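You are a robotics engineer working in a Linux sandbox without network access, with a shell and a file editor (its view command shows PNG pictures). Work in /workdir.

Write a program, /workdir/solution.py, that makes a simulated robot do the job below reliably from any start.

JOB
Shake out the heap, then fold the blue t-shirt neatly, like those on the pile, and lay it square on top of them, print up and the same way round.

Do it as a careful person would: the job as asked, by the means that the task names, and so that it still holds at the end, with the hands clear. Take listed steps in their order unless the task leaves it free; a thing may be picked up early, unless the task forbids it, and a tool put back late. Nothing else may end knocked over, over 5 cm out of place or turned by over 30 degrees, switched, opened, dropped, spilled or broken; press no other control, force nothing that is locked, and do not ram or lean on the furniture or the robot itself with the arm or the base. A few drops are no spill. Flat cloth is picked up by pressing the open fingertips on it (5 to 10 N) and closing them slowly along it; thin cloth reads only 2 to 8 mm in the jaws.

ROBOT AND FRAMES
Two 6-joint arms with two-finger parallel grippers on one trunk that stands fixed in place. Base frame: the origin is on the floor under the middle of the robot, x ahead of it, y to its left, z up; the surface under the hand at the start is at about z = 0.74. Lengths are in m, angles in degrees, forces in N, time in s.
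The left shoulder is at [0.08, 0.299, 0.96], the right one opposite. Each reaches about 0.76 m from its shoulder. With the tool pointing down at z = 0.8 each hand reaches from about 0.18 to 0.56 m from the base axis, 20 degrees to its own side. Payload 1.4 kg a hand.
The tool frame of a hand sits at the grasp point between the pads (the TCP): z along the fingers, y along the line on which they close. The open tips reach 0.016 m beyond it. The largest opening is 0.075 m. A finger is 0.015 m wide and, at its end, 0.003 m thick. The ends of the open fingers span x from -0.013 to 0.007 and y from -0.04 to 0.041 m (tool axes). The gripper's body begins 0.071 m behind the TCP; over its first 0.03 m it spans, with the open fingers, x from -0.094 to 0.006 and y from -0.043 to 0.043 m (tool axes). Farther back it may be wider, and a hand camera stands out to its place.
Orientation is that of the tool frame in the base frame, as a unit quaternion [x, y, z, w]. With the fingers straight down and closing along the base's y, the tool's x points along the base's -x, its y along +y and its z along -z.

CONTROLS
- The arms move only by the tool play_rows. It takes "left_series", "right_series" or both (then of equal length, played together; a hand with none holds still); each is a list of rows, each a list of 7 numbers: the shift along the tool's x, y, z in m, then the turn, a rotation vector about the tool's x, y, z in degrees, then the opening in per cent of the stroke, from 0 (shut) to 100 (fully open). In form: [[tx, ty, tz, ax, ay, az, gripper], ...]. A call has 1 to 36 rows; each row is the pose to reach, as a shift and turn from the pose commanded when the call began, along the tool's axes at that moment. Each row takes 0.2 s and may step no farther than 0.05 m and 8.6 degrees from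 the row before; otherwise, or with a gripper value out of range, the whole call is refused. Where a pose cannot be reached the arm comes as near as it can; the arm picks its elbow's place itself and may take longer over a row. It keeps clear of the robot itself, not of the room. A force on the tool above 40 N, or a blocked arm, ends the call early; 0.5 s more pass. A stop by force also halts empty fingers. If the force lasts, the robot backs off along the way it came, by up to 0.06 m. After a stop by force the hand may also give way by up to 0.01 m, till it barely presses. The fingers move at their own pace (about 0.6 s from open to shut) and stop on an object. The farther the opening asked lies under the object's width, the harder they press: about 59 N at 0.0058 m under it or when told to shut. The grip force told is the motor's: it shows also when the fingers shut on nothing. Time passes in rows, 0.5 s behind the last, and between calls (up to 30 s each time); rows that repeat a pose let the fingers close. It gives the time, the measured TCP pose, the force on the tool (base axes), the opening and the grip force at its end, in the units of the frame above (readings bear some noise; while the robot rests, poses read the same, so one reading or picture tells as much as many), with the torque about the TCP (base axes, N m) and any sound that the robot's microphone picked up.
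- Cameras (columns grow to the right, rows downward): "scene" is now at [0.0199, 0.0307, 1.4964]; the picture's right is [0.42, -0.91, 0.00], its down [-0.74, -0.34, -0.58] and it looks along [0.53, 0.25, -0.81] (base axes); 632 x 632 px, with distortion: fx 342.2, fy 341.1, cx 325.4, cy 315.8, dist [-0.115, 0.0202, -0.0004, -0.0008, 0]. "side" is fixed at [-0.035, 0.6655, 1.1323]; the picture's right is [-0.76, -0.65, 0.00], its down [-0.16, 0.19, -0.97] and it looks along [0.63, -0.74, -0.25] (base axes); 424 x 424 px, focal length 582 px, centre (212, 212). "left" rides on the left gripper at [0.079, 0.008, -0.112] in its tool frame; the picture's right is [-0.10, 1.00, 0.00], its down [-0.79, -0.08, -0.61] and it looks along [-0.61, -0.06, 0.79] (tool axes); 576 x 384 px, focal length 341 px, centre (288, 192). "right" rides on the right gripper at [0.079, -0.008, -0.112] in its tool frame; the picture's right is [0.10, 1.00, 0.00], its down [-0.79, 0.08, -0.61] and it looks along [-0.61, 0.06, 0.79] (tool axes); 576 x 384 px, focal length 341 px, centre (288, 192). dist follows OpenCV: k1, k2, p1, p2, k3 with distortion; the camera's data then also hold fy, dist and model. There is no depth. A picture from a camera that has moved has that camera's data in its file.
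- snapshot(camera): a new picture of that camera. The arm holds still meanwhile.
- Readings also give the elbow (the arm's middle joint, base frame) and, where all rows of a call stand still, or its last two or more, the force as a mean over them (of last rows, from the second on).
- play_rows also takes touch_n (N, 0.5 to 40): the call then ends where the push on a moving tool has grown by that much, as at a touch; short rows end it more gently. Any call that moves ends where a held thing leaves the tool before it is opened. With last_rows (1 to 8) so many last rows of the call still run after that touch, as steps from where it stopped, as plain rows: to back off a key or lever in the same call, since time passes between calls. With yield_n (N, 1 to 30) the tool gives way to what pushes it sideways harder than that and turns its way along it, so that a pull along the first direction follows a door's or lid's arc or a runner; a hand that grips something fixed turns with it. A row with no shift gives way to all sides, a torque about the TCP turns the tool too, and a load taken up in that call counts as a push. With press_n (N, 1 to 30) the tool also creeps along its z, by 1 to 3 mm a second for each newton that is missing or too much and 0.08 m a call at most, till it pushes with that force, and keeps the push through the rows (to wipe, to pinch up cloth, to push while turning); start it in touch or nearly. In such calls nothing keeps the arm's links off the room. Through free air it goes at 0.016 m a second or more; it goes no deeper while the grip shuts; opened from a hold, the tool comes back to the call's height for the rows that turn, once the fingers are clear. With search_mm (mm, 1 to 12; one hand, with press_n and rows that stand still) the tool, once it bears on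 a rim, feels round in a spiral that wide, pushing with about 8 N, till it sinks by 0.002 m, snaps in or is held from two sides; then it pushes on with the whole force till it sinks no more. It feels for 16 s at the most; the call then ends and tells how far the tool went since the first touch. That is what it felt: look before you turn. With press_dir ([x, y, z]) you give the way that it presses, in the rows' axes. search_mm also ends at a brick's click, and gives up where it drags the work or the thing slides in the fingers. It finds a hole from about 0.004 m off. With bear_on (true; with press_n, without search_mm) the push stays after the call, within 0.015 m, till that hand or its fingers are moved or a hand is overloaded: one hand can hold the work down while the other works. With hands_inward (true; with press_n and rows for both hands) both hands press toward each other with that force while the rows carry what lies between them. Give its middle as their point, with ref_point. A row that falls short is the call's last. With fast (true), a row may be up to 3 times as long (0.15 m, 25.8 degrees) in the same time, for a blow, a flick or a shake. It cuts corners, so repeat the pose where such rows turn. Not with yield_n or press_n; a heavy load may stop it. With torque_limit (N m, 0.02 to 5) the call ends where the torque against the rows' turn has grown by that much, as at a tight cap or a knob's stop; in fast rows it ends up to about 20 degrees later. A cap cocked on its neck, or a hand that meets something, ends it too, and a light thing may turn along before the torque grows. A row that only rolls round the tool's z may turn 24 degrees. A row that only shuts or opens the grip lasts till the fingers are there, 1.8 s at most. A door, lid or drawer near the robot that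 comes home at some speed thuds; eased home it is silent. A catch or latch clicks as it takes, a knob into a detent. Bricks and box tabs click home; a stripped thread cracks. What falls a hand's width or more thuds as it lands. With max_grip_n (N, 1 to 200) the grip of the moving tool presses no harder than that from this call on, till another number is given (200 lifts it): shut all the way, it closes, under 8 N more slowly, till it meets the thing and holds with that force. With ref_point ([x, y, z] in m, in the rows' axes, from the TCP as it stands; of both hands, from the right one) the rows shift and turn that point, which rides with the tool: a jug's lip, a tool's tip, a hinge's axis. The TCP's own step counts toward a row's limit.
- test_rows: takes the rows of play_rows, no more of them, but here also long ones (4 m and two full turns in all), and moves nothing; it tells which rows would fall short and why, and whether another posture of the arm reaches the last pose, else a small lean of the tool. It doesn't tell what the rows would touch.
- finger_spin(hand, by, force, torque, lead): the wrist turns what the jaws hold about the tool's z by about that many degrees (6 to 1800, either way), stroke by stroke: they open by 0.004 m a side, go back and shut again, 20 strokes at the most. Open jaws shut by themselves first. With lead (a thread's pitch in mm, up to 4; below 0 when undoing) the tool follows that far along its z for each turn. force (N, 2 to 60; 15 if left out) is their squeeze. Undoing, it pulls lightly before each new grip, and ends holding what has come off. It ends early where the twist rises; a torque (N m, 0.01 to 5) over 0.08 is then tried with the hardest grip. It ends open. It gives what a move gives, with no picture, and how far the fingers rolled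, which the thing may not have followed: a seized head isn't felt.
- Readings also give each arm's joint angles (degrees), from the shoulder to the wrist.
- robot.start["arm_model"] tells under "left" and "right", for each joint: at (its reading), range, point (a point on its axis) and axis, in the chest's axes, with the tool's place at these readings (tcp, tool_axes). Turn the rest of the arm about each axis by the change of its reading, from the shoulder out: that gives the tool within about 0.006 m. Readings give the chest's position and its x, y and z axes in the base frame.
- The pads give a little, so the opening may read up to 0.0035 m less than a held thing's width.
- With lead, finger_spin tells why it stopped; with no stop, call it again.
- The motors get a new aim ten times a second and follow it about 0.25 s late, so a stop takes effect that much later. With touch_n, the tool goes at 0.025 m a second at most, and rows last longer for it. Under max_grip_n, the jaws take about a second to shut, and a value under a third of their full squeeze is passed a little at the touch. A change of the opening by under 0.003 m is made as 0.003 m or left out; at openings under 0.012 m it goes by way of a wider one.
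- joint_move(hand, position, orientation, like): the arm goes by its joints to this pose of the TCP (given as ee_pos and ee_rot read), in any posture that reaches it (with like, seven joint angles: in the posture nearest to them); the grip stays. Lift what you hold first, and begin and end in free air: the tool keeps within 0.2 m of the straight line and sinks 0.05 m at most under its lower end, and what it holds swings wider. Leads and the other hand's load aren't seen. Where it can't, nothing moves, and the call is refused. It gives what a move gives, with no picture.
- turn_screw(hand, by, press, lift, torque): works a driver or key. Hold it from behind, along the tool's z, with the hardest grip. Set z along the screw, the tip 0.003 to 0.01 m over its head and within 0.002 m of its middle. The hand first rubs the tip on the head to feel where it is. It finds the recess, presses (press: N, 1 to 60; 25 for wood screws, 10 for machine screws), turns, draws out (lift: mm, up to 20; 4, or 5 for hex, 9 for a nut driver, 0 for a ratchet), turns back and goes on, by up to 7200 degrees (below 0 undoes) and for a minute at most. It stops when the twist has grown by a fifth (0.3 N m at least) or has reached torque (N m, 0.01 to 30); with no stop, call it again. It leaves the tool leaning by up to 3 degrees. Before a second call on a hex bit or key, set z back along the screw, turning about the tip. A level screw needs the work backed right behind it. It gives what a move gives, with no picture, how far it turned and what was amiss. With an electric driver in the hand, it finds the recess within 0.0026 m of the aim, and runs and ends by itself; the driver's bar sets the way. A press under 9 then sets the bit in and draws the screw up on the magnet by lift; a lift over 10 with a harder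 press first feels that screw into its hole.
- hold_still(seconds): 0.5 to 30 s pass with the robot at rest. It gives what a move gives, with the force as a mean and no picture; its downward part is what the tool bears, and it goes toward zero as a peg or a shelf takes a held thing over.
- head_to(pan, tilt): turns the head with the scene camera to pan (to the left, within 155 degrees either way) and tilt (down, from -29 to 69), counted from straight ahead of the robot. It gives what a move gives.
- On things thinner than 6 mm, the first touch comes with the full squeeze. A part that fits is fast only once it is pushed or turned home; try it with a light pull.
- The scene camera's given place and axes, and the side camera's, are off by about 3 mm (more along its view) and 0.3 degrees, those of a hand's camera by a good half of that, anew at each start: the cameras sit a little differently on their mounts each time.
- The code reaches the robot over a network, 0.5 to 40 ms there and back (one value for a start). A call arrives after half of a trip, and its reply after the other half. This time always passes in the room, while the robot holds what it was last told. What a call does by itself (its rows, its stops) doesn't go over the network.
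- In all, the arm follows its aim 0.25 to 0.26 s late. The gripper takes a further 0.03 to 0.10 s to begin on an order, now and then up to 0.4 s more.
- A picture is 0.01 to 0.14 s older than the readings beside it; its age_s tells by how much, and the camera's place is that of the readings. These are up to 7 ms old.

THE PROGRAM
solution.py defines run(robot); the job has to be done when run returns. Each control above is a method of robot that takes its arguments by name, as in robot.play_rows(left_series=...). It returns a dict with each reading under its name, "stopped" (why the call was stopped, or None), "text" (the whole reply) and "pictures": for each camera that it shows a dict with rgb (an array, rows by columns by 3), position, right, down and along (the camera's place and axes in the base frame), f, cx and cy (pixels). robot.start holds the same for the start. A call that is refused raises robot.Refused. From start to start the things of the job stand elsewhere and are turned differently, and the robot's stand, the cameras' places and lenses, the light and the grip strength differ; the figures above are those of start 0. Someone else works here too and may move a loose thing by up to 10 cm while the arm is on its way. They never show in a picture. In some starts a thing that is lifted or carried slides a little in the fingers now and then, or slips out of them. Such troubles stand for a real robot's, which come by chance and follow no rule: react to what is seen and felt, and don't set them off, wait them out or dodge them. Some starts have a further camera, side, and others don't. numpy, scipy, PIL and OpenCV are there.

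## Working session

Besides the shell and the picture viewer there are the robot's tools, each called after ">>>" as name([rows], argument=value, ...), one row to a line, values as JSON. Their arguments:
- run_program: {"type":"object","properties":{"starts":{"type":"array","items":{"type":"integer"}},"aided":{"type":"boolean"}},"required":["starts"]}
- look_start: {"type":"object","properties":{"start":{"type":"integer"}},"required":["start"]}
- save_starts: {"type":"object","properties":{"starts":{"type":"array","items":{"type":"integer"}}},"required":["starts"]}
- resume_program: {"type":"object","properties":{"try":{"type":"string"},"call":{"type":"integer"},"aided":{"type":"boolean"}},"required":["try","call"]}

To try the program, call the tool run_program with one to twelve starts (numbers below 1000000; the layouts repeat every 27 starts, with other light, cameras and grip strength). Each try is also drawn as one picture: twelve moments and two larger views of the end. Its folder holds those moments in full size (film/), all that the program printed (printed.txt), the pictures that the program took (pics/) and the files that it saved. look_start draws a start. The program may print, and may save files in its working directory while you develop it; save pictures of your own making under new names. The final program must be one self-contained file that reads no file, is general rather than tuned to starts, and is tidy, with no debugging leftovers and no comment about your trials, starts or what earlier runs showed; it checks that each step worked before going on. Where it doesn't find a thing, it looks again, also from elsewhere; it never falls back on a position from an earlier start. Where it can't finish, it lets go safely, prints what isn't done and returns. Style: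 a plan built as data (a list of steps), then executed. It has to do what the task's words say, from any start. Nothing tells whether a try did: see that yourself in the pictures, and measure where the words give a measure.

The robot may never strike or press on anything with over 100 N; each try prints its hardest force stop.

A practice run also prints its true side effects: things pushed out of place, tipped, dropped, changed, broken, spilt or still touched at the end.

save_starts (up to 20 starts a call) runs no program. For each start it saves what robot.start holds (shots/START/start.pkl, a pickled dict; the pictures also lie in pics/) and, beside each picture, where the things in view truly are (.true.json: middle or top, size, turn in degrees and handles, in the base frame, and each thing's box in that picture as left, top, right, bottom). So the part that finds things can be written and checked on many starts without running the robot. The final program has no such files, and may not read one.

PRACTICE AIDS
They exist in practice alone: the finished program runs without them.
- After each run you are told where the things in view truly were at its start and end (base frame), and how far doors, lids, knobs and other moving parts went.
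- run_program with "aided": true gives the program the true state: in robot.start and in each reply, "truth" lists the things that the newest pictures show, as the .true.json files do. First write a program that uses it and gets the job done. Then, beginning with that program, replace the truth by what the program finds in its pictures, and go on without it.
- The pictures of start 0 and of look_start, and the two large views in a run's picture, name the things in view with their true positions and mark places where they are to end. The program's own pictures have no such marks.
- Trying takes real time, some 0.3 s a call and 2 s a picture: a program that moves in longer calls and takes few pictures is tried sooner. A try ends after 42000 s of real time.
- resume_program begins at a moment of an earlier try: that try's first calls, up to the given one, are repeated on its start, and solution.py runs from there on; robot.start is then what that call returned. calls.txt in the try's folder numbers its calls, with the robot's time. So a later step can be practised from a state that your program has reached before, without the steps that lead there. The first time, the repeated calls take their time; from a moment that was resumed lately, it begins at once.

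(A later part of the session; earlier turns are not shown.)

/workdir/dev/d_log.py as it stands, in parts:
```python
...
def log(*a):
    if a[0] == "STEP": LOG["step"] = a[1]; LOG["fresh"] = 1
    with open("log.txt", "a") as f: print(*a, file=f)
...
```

View /workdir/tmp/a.jpg

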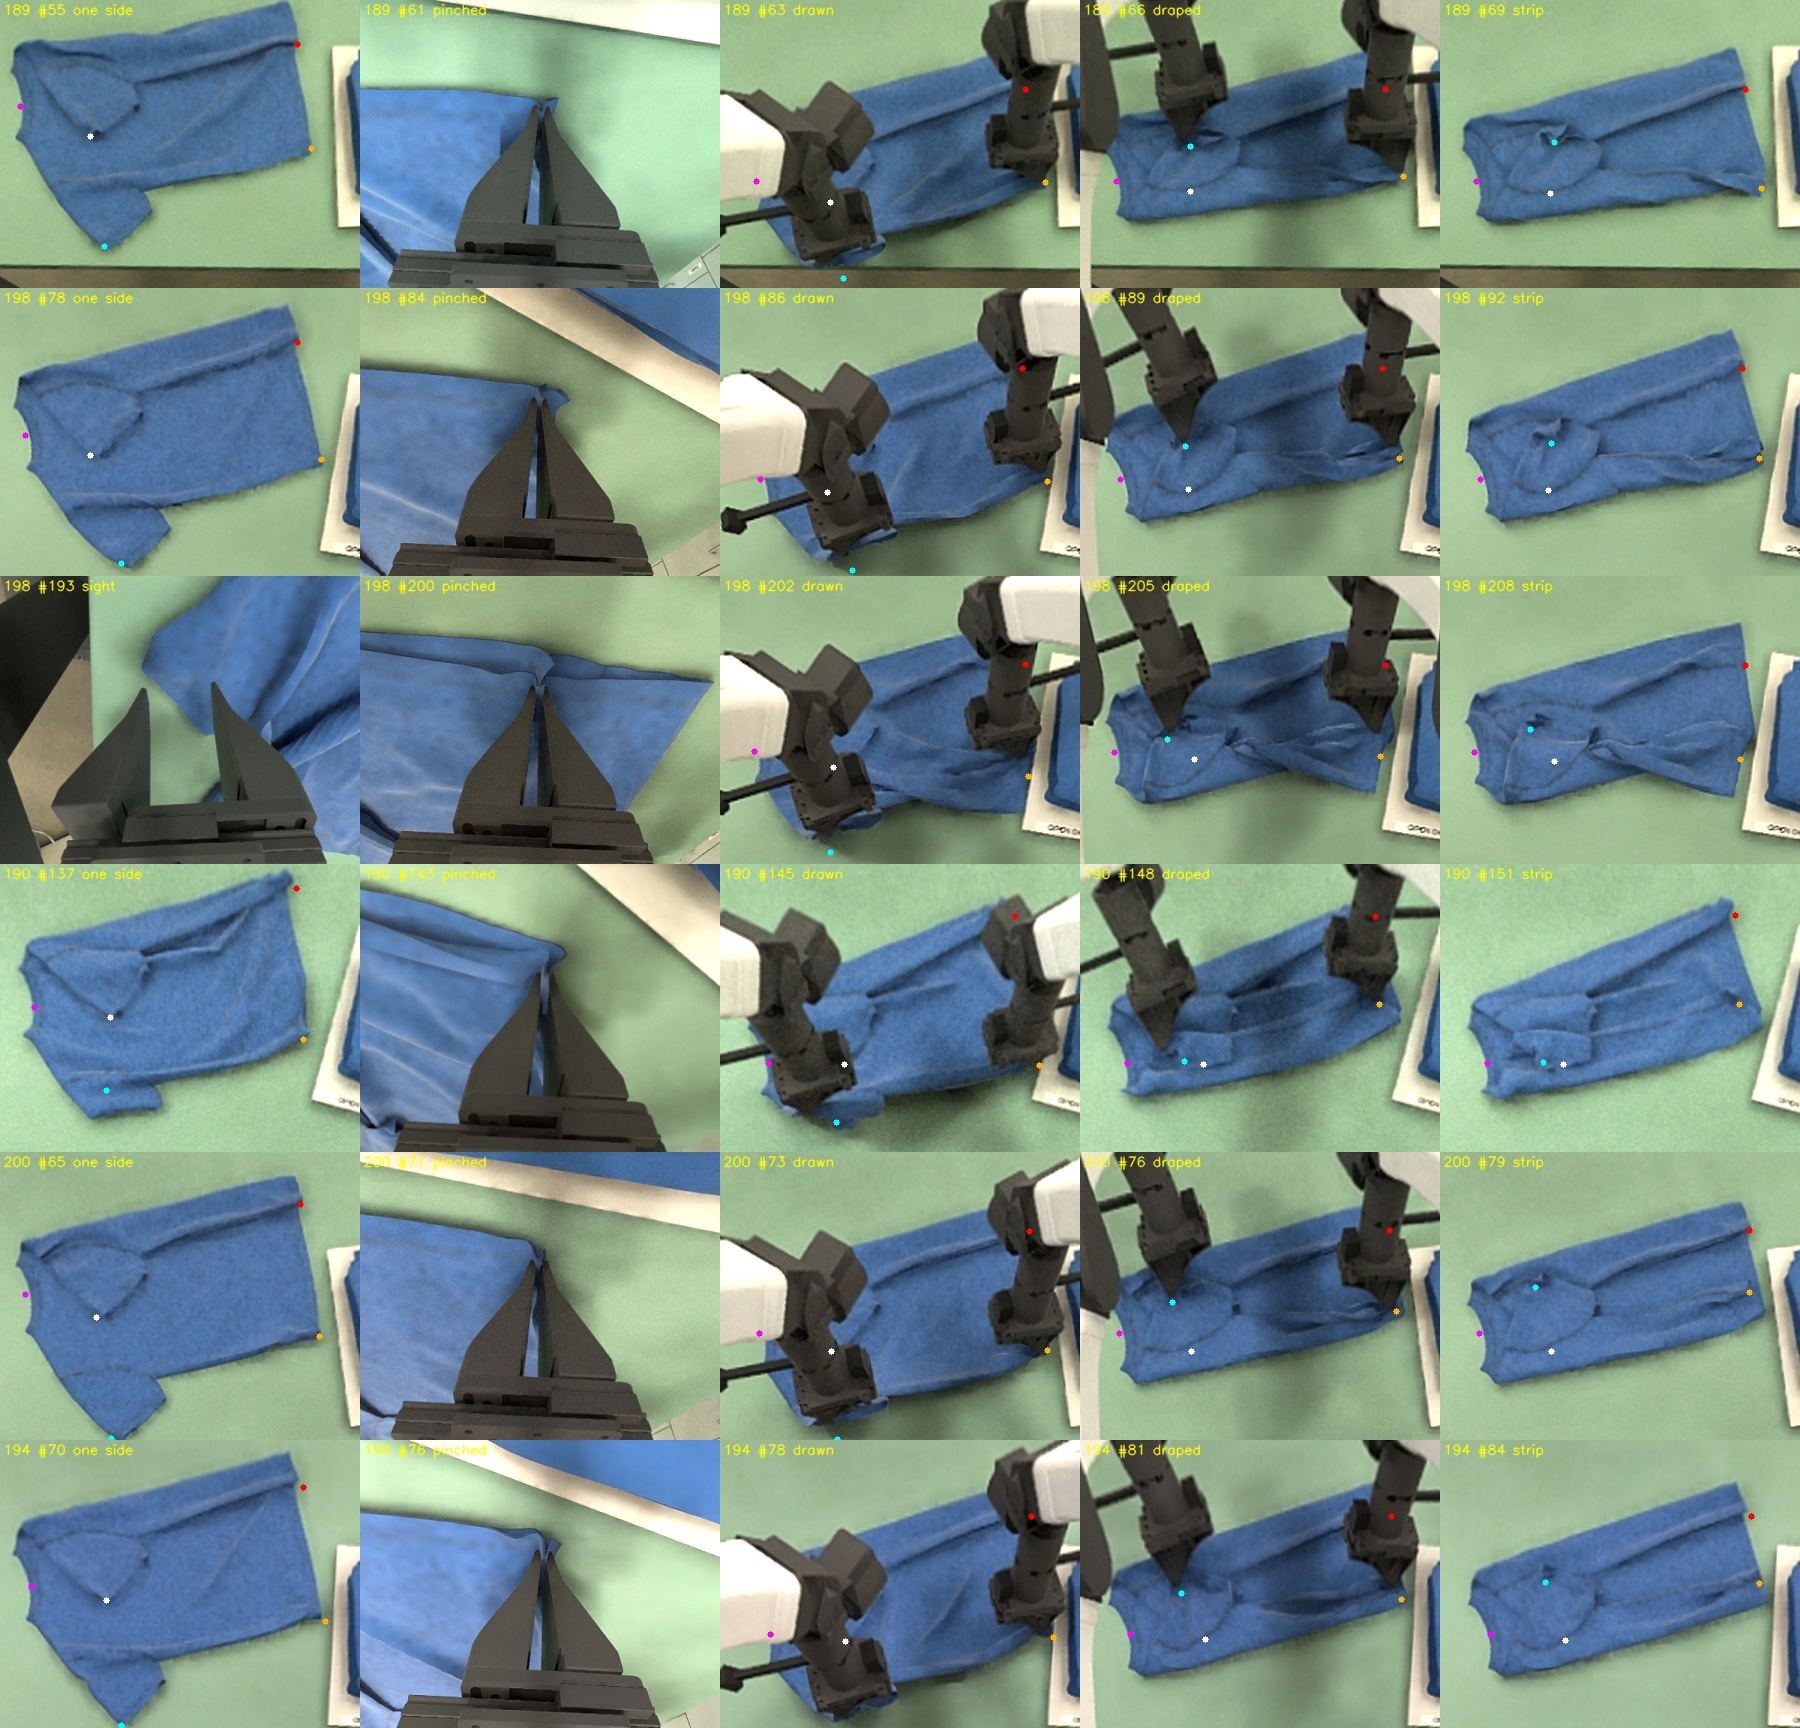

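```bash
cd /workdir && grep -h "one side misfit" runs/040_start*/log.txt runs/035_start*/log.txt | uniq; S=225 C=8 python3 dev/all.py 040 "laid,flat" 193 190 210; grep -E "STEP|flat misfit|body misfit|shoulder depth|cuff score" runs/040_start193/log.txt | uniq | sed -n '14,70p'
```

```text
  one side misfit 0.0046 area 0.132 [0.526 0.351] -80.875 [0.005 0.012]
  one side misfit 0.0041 area 0.132 [0.534 0.363] -82.05 [0.01  0.026]
  one side misfit 0.0022 area 0.134 [0.478 0.344] -75.425 [0.014 0.002]
  one side misfit 0.0029 area 0.141 [0.541 0.351] -76.925 [ 0.006 -0.006]
  one side misfit 0.0036 area 0.137 [0.49  0.328] -79.7 [0.001 0.016]
  one side misfit 0.0034 area 0.141 [0.496 0.363] -75.875 [-0.    -0.006]
  one side misfit 0.0036 area 0.141 [0.454 0.435] -67.675 [-0.009 -0.006]
  one side misfit 0.0032 area 0.138 [0.472 0.353] -75.55 [ 0.001 -0.002]
  one side misfit 0.0034 area 0.139 [0.471 0.365] -75.55 [0.01  0.002]
  one side misfit 0.0029 area 0.140 [0.484 0.331] -75.7 [-0.004 -0.018]
  one side misfit 0.0033 area 0.140 [0.484 0.349] -76.325 [0.001 0.006]
  one side misfit 0.0038 area 0.141 [0.461 0.454] -71.25 [0.    0.002]
  one side misfit 0.0033 area 0.141 [0.491 0.355] -75.875 [ 0.    -0.004]
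  one side misfit 0.0036 area 0.141 [0.467 0.466] -70.175 [ 0.014 -0.002]
  one side misfit 0.0032 area 0.138 [0.488 0.345] -77.575 [0.003 0.006]
  one side misfit 0.0030 area 0.140 [0.501 0.362] -77.55 [0.004 0.   ]
  one side misfit 0.0054 area 0.137 [0.518 0.379] -77.175 [0.004 0.008]
  one side misfit 0.0037 area 0.139 [0.434 0.442] -67.675 [-0.    -0.004]
  one side misfit 0.0047 area 0.137 [0.472 0.363] -76.625 [0.005 0.024]
  one side misfit 0.0031 area 0.141 [0.429 0.435] -69.075 [0.009 0.002]
  one side misfit 0.0032 area 0.140 [0.526 0.357] -78.175 [-0.004 -0.004]
  one side misfit 0.0034 area 0.136 [0.474 0.363] -75.25 [0.004 0.006]
  one side misfit 0.0036 area 0.142 [0.524 0.336] -77.575 [-0.004 -0.004]
  one side misfit 0.0035 area 0.135 [0.481 0.365] -76.5 [0.002 0.002]
  one side misfit 0.0038 area 0.142 [0.453 0.457] -69.575 [ 0.013 -0.004]
  one side misfit 0.0033 area 0.134 [0.462 0.458] -70.5 [0.01  0.004]
STEP spread the shirt t 142.9
  cuff score 0.0218 [0.488 0.25 ] -1
  cuff score 0.0052 [0.518 0.322] -1
  body misfit 0.0063 area 0.085 [0.464 0.152] -22.875
STEP swing it out flat t 161.5
STEP turn it on its back t 179.4
  flat misfit 0.0068 area 0.153 sun 0.0057 [0.382 0.464] -84.5 [0.303 0.126]
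  body misfit 0.0061 area 0.153 [ 0.426 -0.004] -84.25
STEP swing it out flat t 198.9
  flat misfit 0.0067 area 0.151 sun 0.0055 [0.407 0.373] -83.875 [0.327 0.114]
  body misfit 0.0064 area 0.151 [ 0.455 -0.095] -84.875
STEP swing it out flat t 224.6
  flat misfit 0.0068 area 0.153 sun 0.0061 [0.384 0.385] -82.625 [0.311 0.12 ]
  body misfit 0.0059 area 0.153 [ 0.444 -0.082] -83.625
STEP swing it out flat t 246.9
  flat misfit 0.0076 area 0.137 sun 0.0053 [0.424 0.383] -85.2 [0.335 0.104]
STEP spread the shirt t 264.7
  cuff score 0.0065 [0.526 0.018] -1
  body misfit 0.0058 area 0.091 [0.483 0.18 ] 15.675
STEP swing it out flat t 307.1
  body misfit 0.0064 area 0.143 [ 0.452 -0.071] -77.95
STEP swing it out flat t 326.6
  flat misfit 0.0070 area 0.145 sun 0.0060 [0.394 0.377] -84.5 [0.308 0.124]
  body misfit 0.0064 area 0.145 [ 0.438 -0.091] -84.875
STEP swing it out flat t 348.4
```

View /workdir/tmp/a.jpg

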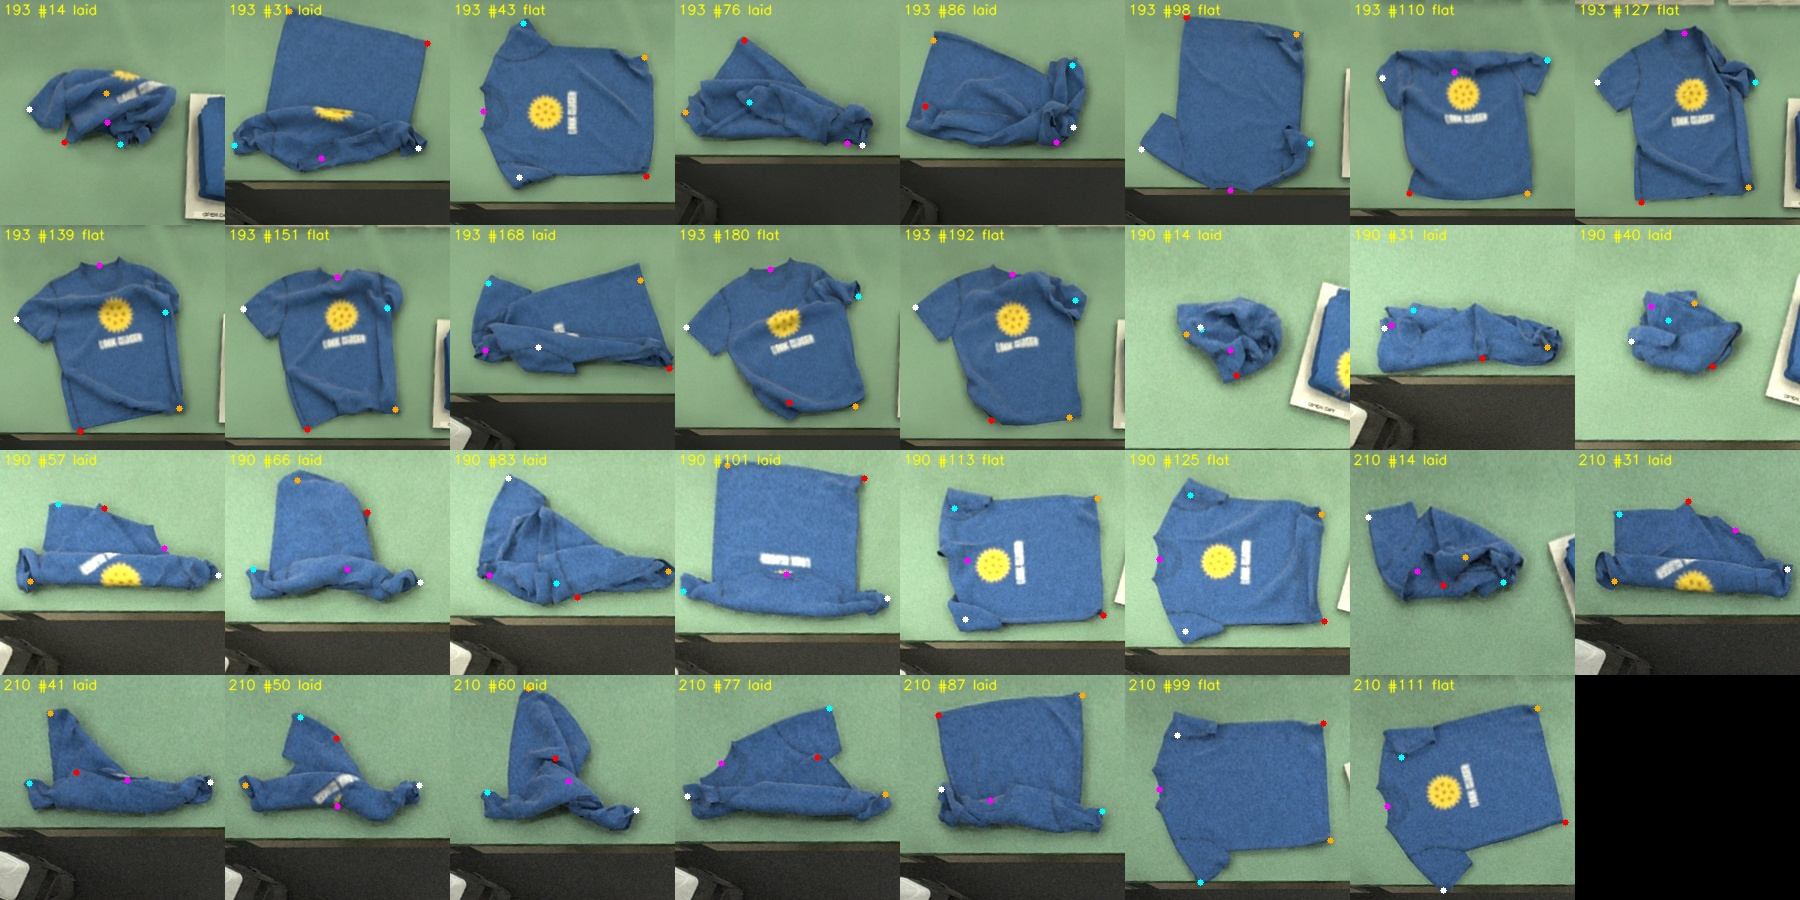

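```bash
cd /workdir && ls keep | cut -c1-3 | sort | uniq -c; cat > tmp/hemstat.py <<'E'
import glob,re,ast,numpy as np,math
rows=[]
for d in sorted(glob.glob('/workdir/runs/0[2-4]*_start*')):
    try: L=open(d+'/log.txt').read().split('\n')
    except: continue
    T=None
    for i,l in enumerate(L):
        m=re.match(r'\s+#(\d+) LOOK (laid|flat) (\{.*\})',l)
        if m: T=ast.literal_eval(m.group(3)); n=m.group(1); tag=m.group(2)
        elif 'LOOK' in l: T=None
        m=re.match(r'\s+body misfit ([\d.]+) area ([\d.]+) \[(.*)\] ([-\d.]+)',l)
        if m and T and 'own_corners' in T:
            c=np.array(m.group(3).split(),float); a=math.radians(float(m.group(4))); v=0.17*np.array([-math.sin(a),math.cos(a)])
            H=np.array(T['own_corners'])[:2,:2]
            e=min(max(np.linalg.norm(H[0]-c-s*v),np.linalg.norm(H[1]-c+s*v)) for s in(1,-1))
            rows.append((tag,float(m.group(1)),float(m.group(2)),e,d.split('/')[-1],n)); T=None
for tag in('laid','flat'):
    print(tag)
    R=[r for r in rows if r[0]==tag]
    for lo,hi in zip([0,.002,.003,.004,.0045,.005,.0055,.006,.0065,.007,.008],[.002,.003,.004,.0045,.005,.0055,.006,.0065,.007,.008,1]):
        S=[r for r in R if lo<=r[1]<hi]; print('  %.4f'%lo,'good',sum(r[3]<0.06 for r in S),'so-so',sum(0.06<=r[3]<0.13 for r in S),'bad',sum(r[3]>=0.13 for r in S))
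E
python3 tmp/hemstat.py
```

```text
     12 017
      1 018
      1 019
      1 020
      1 021
      1 022
      1 023
      1 024
      1 025
      1 026
     12 027
     12 028
     12 035
     12 040
      1 sur
laid
  0.0000 good 11 so-so 0 bad 0
  0.0020 good 22 so-so 0 bad 0
  0.0030 good 18 so-so 0 bad 0
  0.0040 good 2 so-so 1 bad 0
  0.0045 good 0 so-so 0 bad 0
  0.0050 good 0 so-so 0 bad 0
  0.0055 good 0 so-so 0 bad 3
  0.0060 good 0 so-so 0 bad 3
  0.0065 good 0 so-so 0 bad 18
  0.0070 good 0 so-so 1 bad 64
  0.0080 good 0 so-so 0 bad 8
flat
  0.0000 good 0 so-so 0 bad 0
  0.0020 good 0 so-so 0 bad 0
  0.0030 good 2 so-so 0 bad 0
  0.0040 good 0 so-so 2 bad 0
  0.0045 good 0 so-so 0 bad 1
  0.0050 good 2 so-so 0 bad 0
  0.0055 good 0 so-so 0 bad 3
  0.0060 good 1 so-so 1 bad 4
  0.0065 good 0 so-so 1 bad 0
  0.0070 good 0 so-so 5 bad 3
  0.0080 good 0 so-so 2 bad 3
```

```bash
cd /workdir && for d in runs/03[5-9]_* runs/040_*; do grep -q "  off " $d/log.txt && { echo $d; grep -E "  off |  held " $d/log.txt | sed 's/array//g' | cut -c1-230; }; done; python3 dev/judge.py 035 036 037 038 039 | grep -v packet | awk '/start/{print;n=0;next} {n++; if(n==1|| /final/) print}'
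```

```text
runs/037_start181
  held {'left': ([0.167, 0.084]), 'right': ([ 0.176, -0.072])} due {'left': ([0.167, 0.088]), 'right': ([ 0.176, -0.091]), 'sun': ([0.055, 0.006])} moved [ 0.    -0.004] {'left': 0.7370026454343648, 'right': 0.7283197055591167}
  off {'left': ([  2., -14.]), 'right': ([ 6., -9.]), 'sun': ([  6., -16.])}
  off {'left': ([-4.,  4.]), 'right': ([-1.,  2.]), 'sun': ([ 6., -1.])}
runs/038_start185
  held {'left': ([0.167, 0.08 ]), 'right': ([ 0.169, -0.086])} due {'left': ([0.179, 0.085]), 'sun': ([0.073, 0.01 ])} moved [-0.002  0.001] {'left': 0.746246178226137, 'right': 0.7441311610444973}
  off {'left': ([ -1., -12.]), 'right': ([0., 0.]), 'sun': ([13., -9.])}
  off {'left': ([-2., -4.]), 'right': ([0., 0.]), 'sun': ([27., -4.])}
  off {'left': ([-1.,  0.]), 'right': ([0., 0.]), 'sun': ([26., -6.])}
runs/039_start185
  held {'left': ([0.167, 0.08 ]), 'right': ([ 0.169, -0.086])} due {'left': ([0.179, 0.085]), 'sun': ([0.073, 0.01 ])} moved [-0.002  0.001] {'left': 0.7461956528689466, 'right': 0.7442089134194414}
  off {'left': ([  1., -13.]), 'right': ([  5., -10.]), 'sun': ([ 4., -6.])}
  off {'left': ([-5., -2.]), 'right': ([-3.,  5.]), 'sun': ([-1.,  4.])}
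runs/040_start192
  held {'left': ([0.168, 0.086]), 'right': ([ 0.165, -0.071])} due {'left': ([0.182, 0.089]), 'right': ([ 0.181, -0.08 ]), 'sun': ([0.072, 0.002])} moved [ 0.    -0.003] {'left': 0.7433454787194163, 'right': 0.7450476350097951}
  off {'left': ([  4., -11.]), 'right': ([ 5., -6.]), 'sun': ([11., -9.])}
  off {'left': ([1., 1.]), 'right': ([ 2., -1.]), 'sun': ([16., -9.])}
  off {'left': ([-2., -1.]), 'right': ([-0., -0.]), 'sun': ([12., -7.])}
runs/040_start194
  held {'left': ([0.176, 0.07 ]), 'right': ([ 0.181, -0.084])} due {'left': ([0.186, 0.088]), 'right': ([ 0.189, -0.088]), 'sun': ([0.057, 0.009])} moved [0.001 0.   ] {'left': 0.7426096687777156, 'right': 0.7367925041659628}
  off {'left': ([  8., -13.]), 'right': ([ 2., -4.]), 'sun': ([ 17., -11.])}
  off {'left': ([-5., -1.]), 'right': ([2., 4.]), 'sun': ([13., -8.])}
  off {'left': ([-1.,  0.]), 'right': ([-1., -1.]), 'sun': ([13., -4.])}
runs/040_start197
  held {'left': ([0.17 , 0.074]), 'right': ([ 0.169, -0.084])} due {'left': ([0.176, 0.088]), 'sun': ([0.065, 0.008])} moved [0.003 0.001] {'left': 0.7399913690922355, 'right': 0.7413684789242514}
  off {'left': ([  4., -12.]), 'right': ([  9., -19.]), 'sun': ([  6., -13.])}
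  off {'left': ([ 0., -2.]), 'right': ([-4.,  0.]), 'sun': ([-3.,  1.])}
runs/040_start200
  held {'left': ([0.18 , 0.087]), 'right': ([ 0.179, -0.074])} due {'left': ([0.19, 0.09]), 'right': ([ 0.185, -0.085]), 'sun': ([0.067, 0.005])} moved [-0.    -0.005] {'left': 0.7457231553810985, 'right': 0.7385530442052545}
  off {'left': ([ 4., -7.]), 'right': ([ 8., -6.]), 'sun': ([ 22., -17.])}
  off {'left': ([-1., -2.]), 'right': ([ 2., -2.]), 'sun': ([ 19., -12.])}
  off {'left': ([ 1., -0.]), 'right': ([0., 6.]), 'sun': ([ 24., -15.])}
runs/040_start204
  held {'left': ([0.161, 0.068]), 'right': ([ 0.164, -0.08 ])} due {'left': ([0.174, 0.078]), 'sun': ([0.083, 0.012])} moved [-0.    -0.001] {'left': 0.7482480542477, 'right': 0.7437076197957581}
  off {'left': ([-7., -9.]), 'right': ([  8., -12.]), 'sun': ([ 8., -8.])}
  off {'left': ([-2., -1.]), 'right': ([7., 6.]), 'sun': ([6., 5.])}
runs/040_start210
  held {'left': ([0.169, 0.075]), 'right': ([ 0.17 , -0.075])} due {'left': ([0.177, 0.088]), 'right': ([ 0.176, -0.08 ]), 'sun': ([0.056, 0.01 ])} moved [ 0.001 -0.002] {'left': 0.742315357590615, 'right': 0.738568173915479}
  off {'left': ([-26.,  -6.]), 'right': ([  6., -10.]), 'sun': ([ 25., -20.])}
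  off {'left': ([34., -8.]), 'right': ([ 6., -0.]), 'sun': ([39.,  8.])}
  off {'left': ([5., 3.]), 'right': ([-1.,  3.]), 'sun': ([20.,  1.])}
runs/040_start214
  held {'left': ([0.156, 0.074]), 'right': ([ 0.161, -0.083])} due {'left': ([0.154, 0.092]), 'sun': ([0.077, 0.007])} moved [-0.003 -0.003] {'left': 0.7317730690177683, 'right': 0.7437419540718498}
  off {'left': ([  7., -10.]), 'right': ([14., -3.]), 'sun': ([10., -1.])}
  off {'left': ([-7., -1.]), 'right': ([-3., 10.]), 'sun': ([-1.,  8.])}
035_start164
   final corners [[-253, 278], [-27, 305], [-265, 485], [-48, 520]] neck [-37 402] hem [[-38, 464], [-40, 360]] high -13 mean -41
   final corners [[-253, 277], [-31, 311], [-270, 486], [-61, 527]] neck [-43 406] hem [[-47, 472], [-48, 367]] high -19 mean -41
   final corners [[-258, 275], [-38, 323], [-286, 482], [-76, 535]] neck [-56 417] hem [[-64, 483], [-62, 378]] high -19 mean -41
   final corners [[-108, -94], [-116, 117], [79, -92], [71, 126]] neck [92 11] hem [[82, 79], [66, -22]] high 46 mean 18
035_start168
   placed held corners [[-117, -95], [-113, 117], [98, -83], [84, 123]] neck [96 22] hem [[74, 71], [77, -36]] high 41 mean 15
   final corners [[-119, -95], [-113, 117], [96, -85], [90, 118]] neck [99 16] hem [[73, 70], [79, -38]] high 37 mean 16
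035_start174
035_start175
   final corners [[-88, 450], [12, 244], [202, 331], [93, 537]] neck [103 295] hem [[138, 296], [54, 271]] high -17 mean -41
   final corners [[-3, 245], [-102, 451], [189, 331], [82, 539]] neck [ 86 297] hem [[131, 298], [41, 274]] high -18 mean -41
   final corners [[-98, -99], [-97, 112], [131, -84], [101, 101]] neck [99 12] hem [[105, 36], [114, -36]] high 49 mean 16
035_start177
035_start179
   final corners [[-111, 352], [-16, 542], [81, 257], [183, 437]] neck [125 338] hem [[151, 383], [100, 314]] high -15 mean -41
   final corners [[-113, -103], [-100, 110], [101, -110], [95, 107]] neck [101 -16] hem [[99, 47], [97, -49]] high 42 mean 15
035_start180
   placed held corners [[-93, -121], [-115, 93], [100, -91], [100, 111]] neck [111   8] hem [[107, 56], [91, -23]] high 38 mean 16
   final corners [[-93, -121], [-116, 94], [105, -84], [102, 110]] neck [111   7] hem [[109, 55], [90, -22]] high 45 mean 16
035_start181
   placed held corners [[-98, -117], [-93, 100], [98, -113], [88, 95]] neck [ 94 -20] hem [[77, 44], [97, -64]] high 53 mean 21
   final corners [[-98, -117], [-92, 100], [96, -120], [97, 78]] neck [ 93 -31] hem [[78, 43], [97, -61]] high 58 mean 19
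035_start185
   placed held corners [[-117, -102], [-96, 113], [71, -75], [87, 98]] neck [88 12] hem [[84, 48], [58, -58]] high 122 mean 30
   final corners [[-118, -103], [-96, 112], [97, -119], [95, 82]] neck [97 -6] hem [[82, 23], [68, -66]] high 55 mean 17
035_start187
036_start181
   final corners [[-138, 358], [-34, 542], [59, 250], [161, 437]] neck [101 341] hem [[134, 381], [80, 306]] high -17 mean -41
   final corners [[-134, 361], [-14, 534], [51, 235], [170, 420]] neck [107 325] hem [[142, 364], [75, 284]] high -18 mean -41
037_start181
   final corners [[-149, 335], [-76, 531], [63, 264], [137, 459]] neck [ 88 354] hem [[115, 394], [78, 324]] high -16 mean -41
   final corners [[-104, -110], [-105, 107], [102, -98], [91, 104]] neck [100  -3] hem [[59, 58], [101, -46]] high 39 mean 15
038_start185
   placed held corners [[-99, -121], [-104, 102], [64, -92], [100, 92]] neck [105  -1] hem [[102, 41], [69, -54]] high 119 mean 25
   final corners [[-87, -122], [-105, 102], [122, -101], [100, 113]] neck [115  18] hem [[104, 55], [98, -49]] high 37 mean 13
039_start185
   placed held corners [[-103, -121], [-103, 95], [109, -54], [109, 83]] neck [104  -9] hem [[107, 32], [62, -60]] high 121 mean 26
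   final corners [[-116, -108], [-102, 114], [96, -114], [107, 105]] neck [114   9] hem [[109, 46], [75, -57]] high 35 mean 12
```

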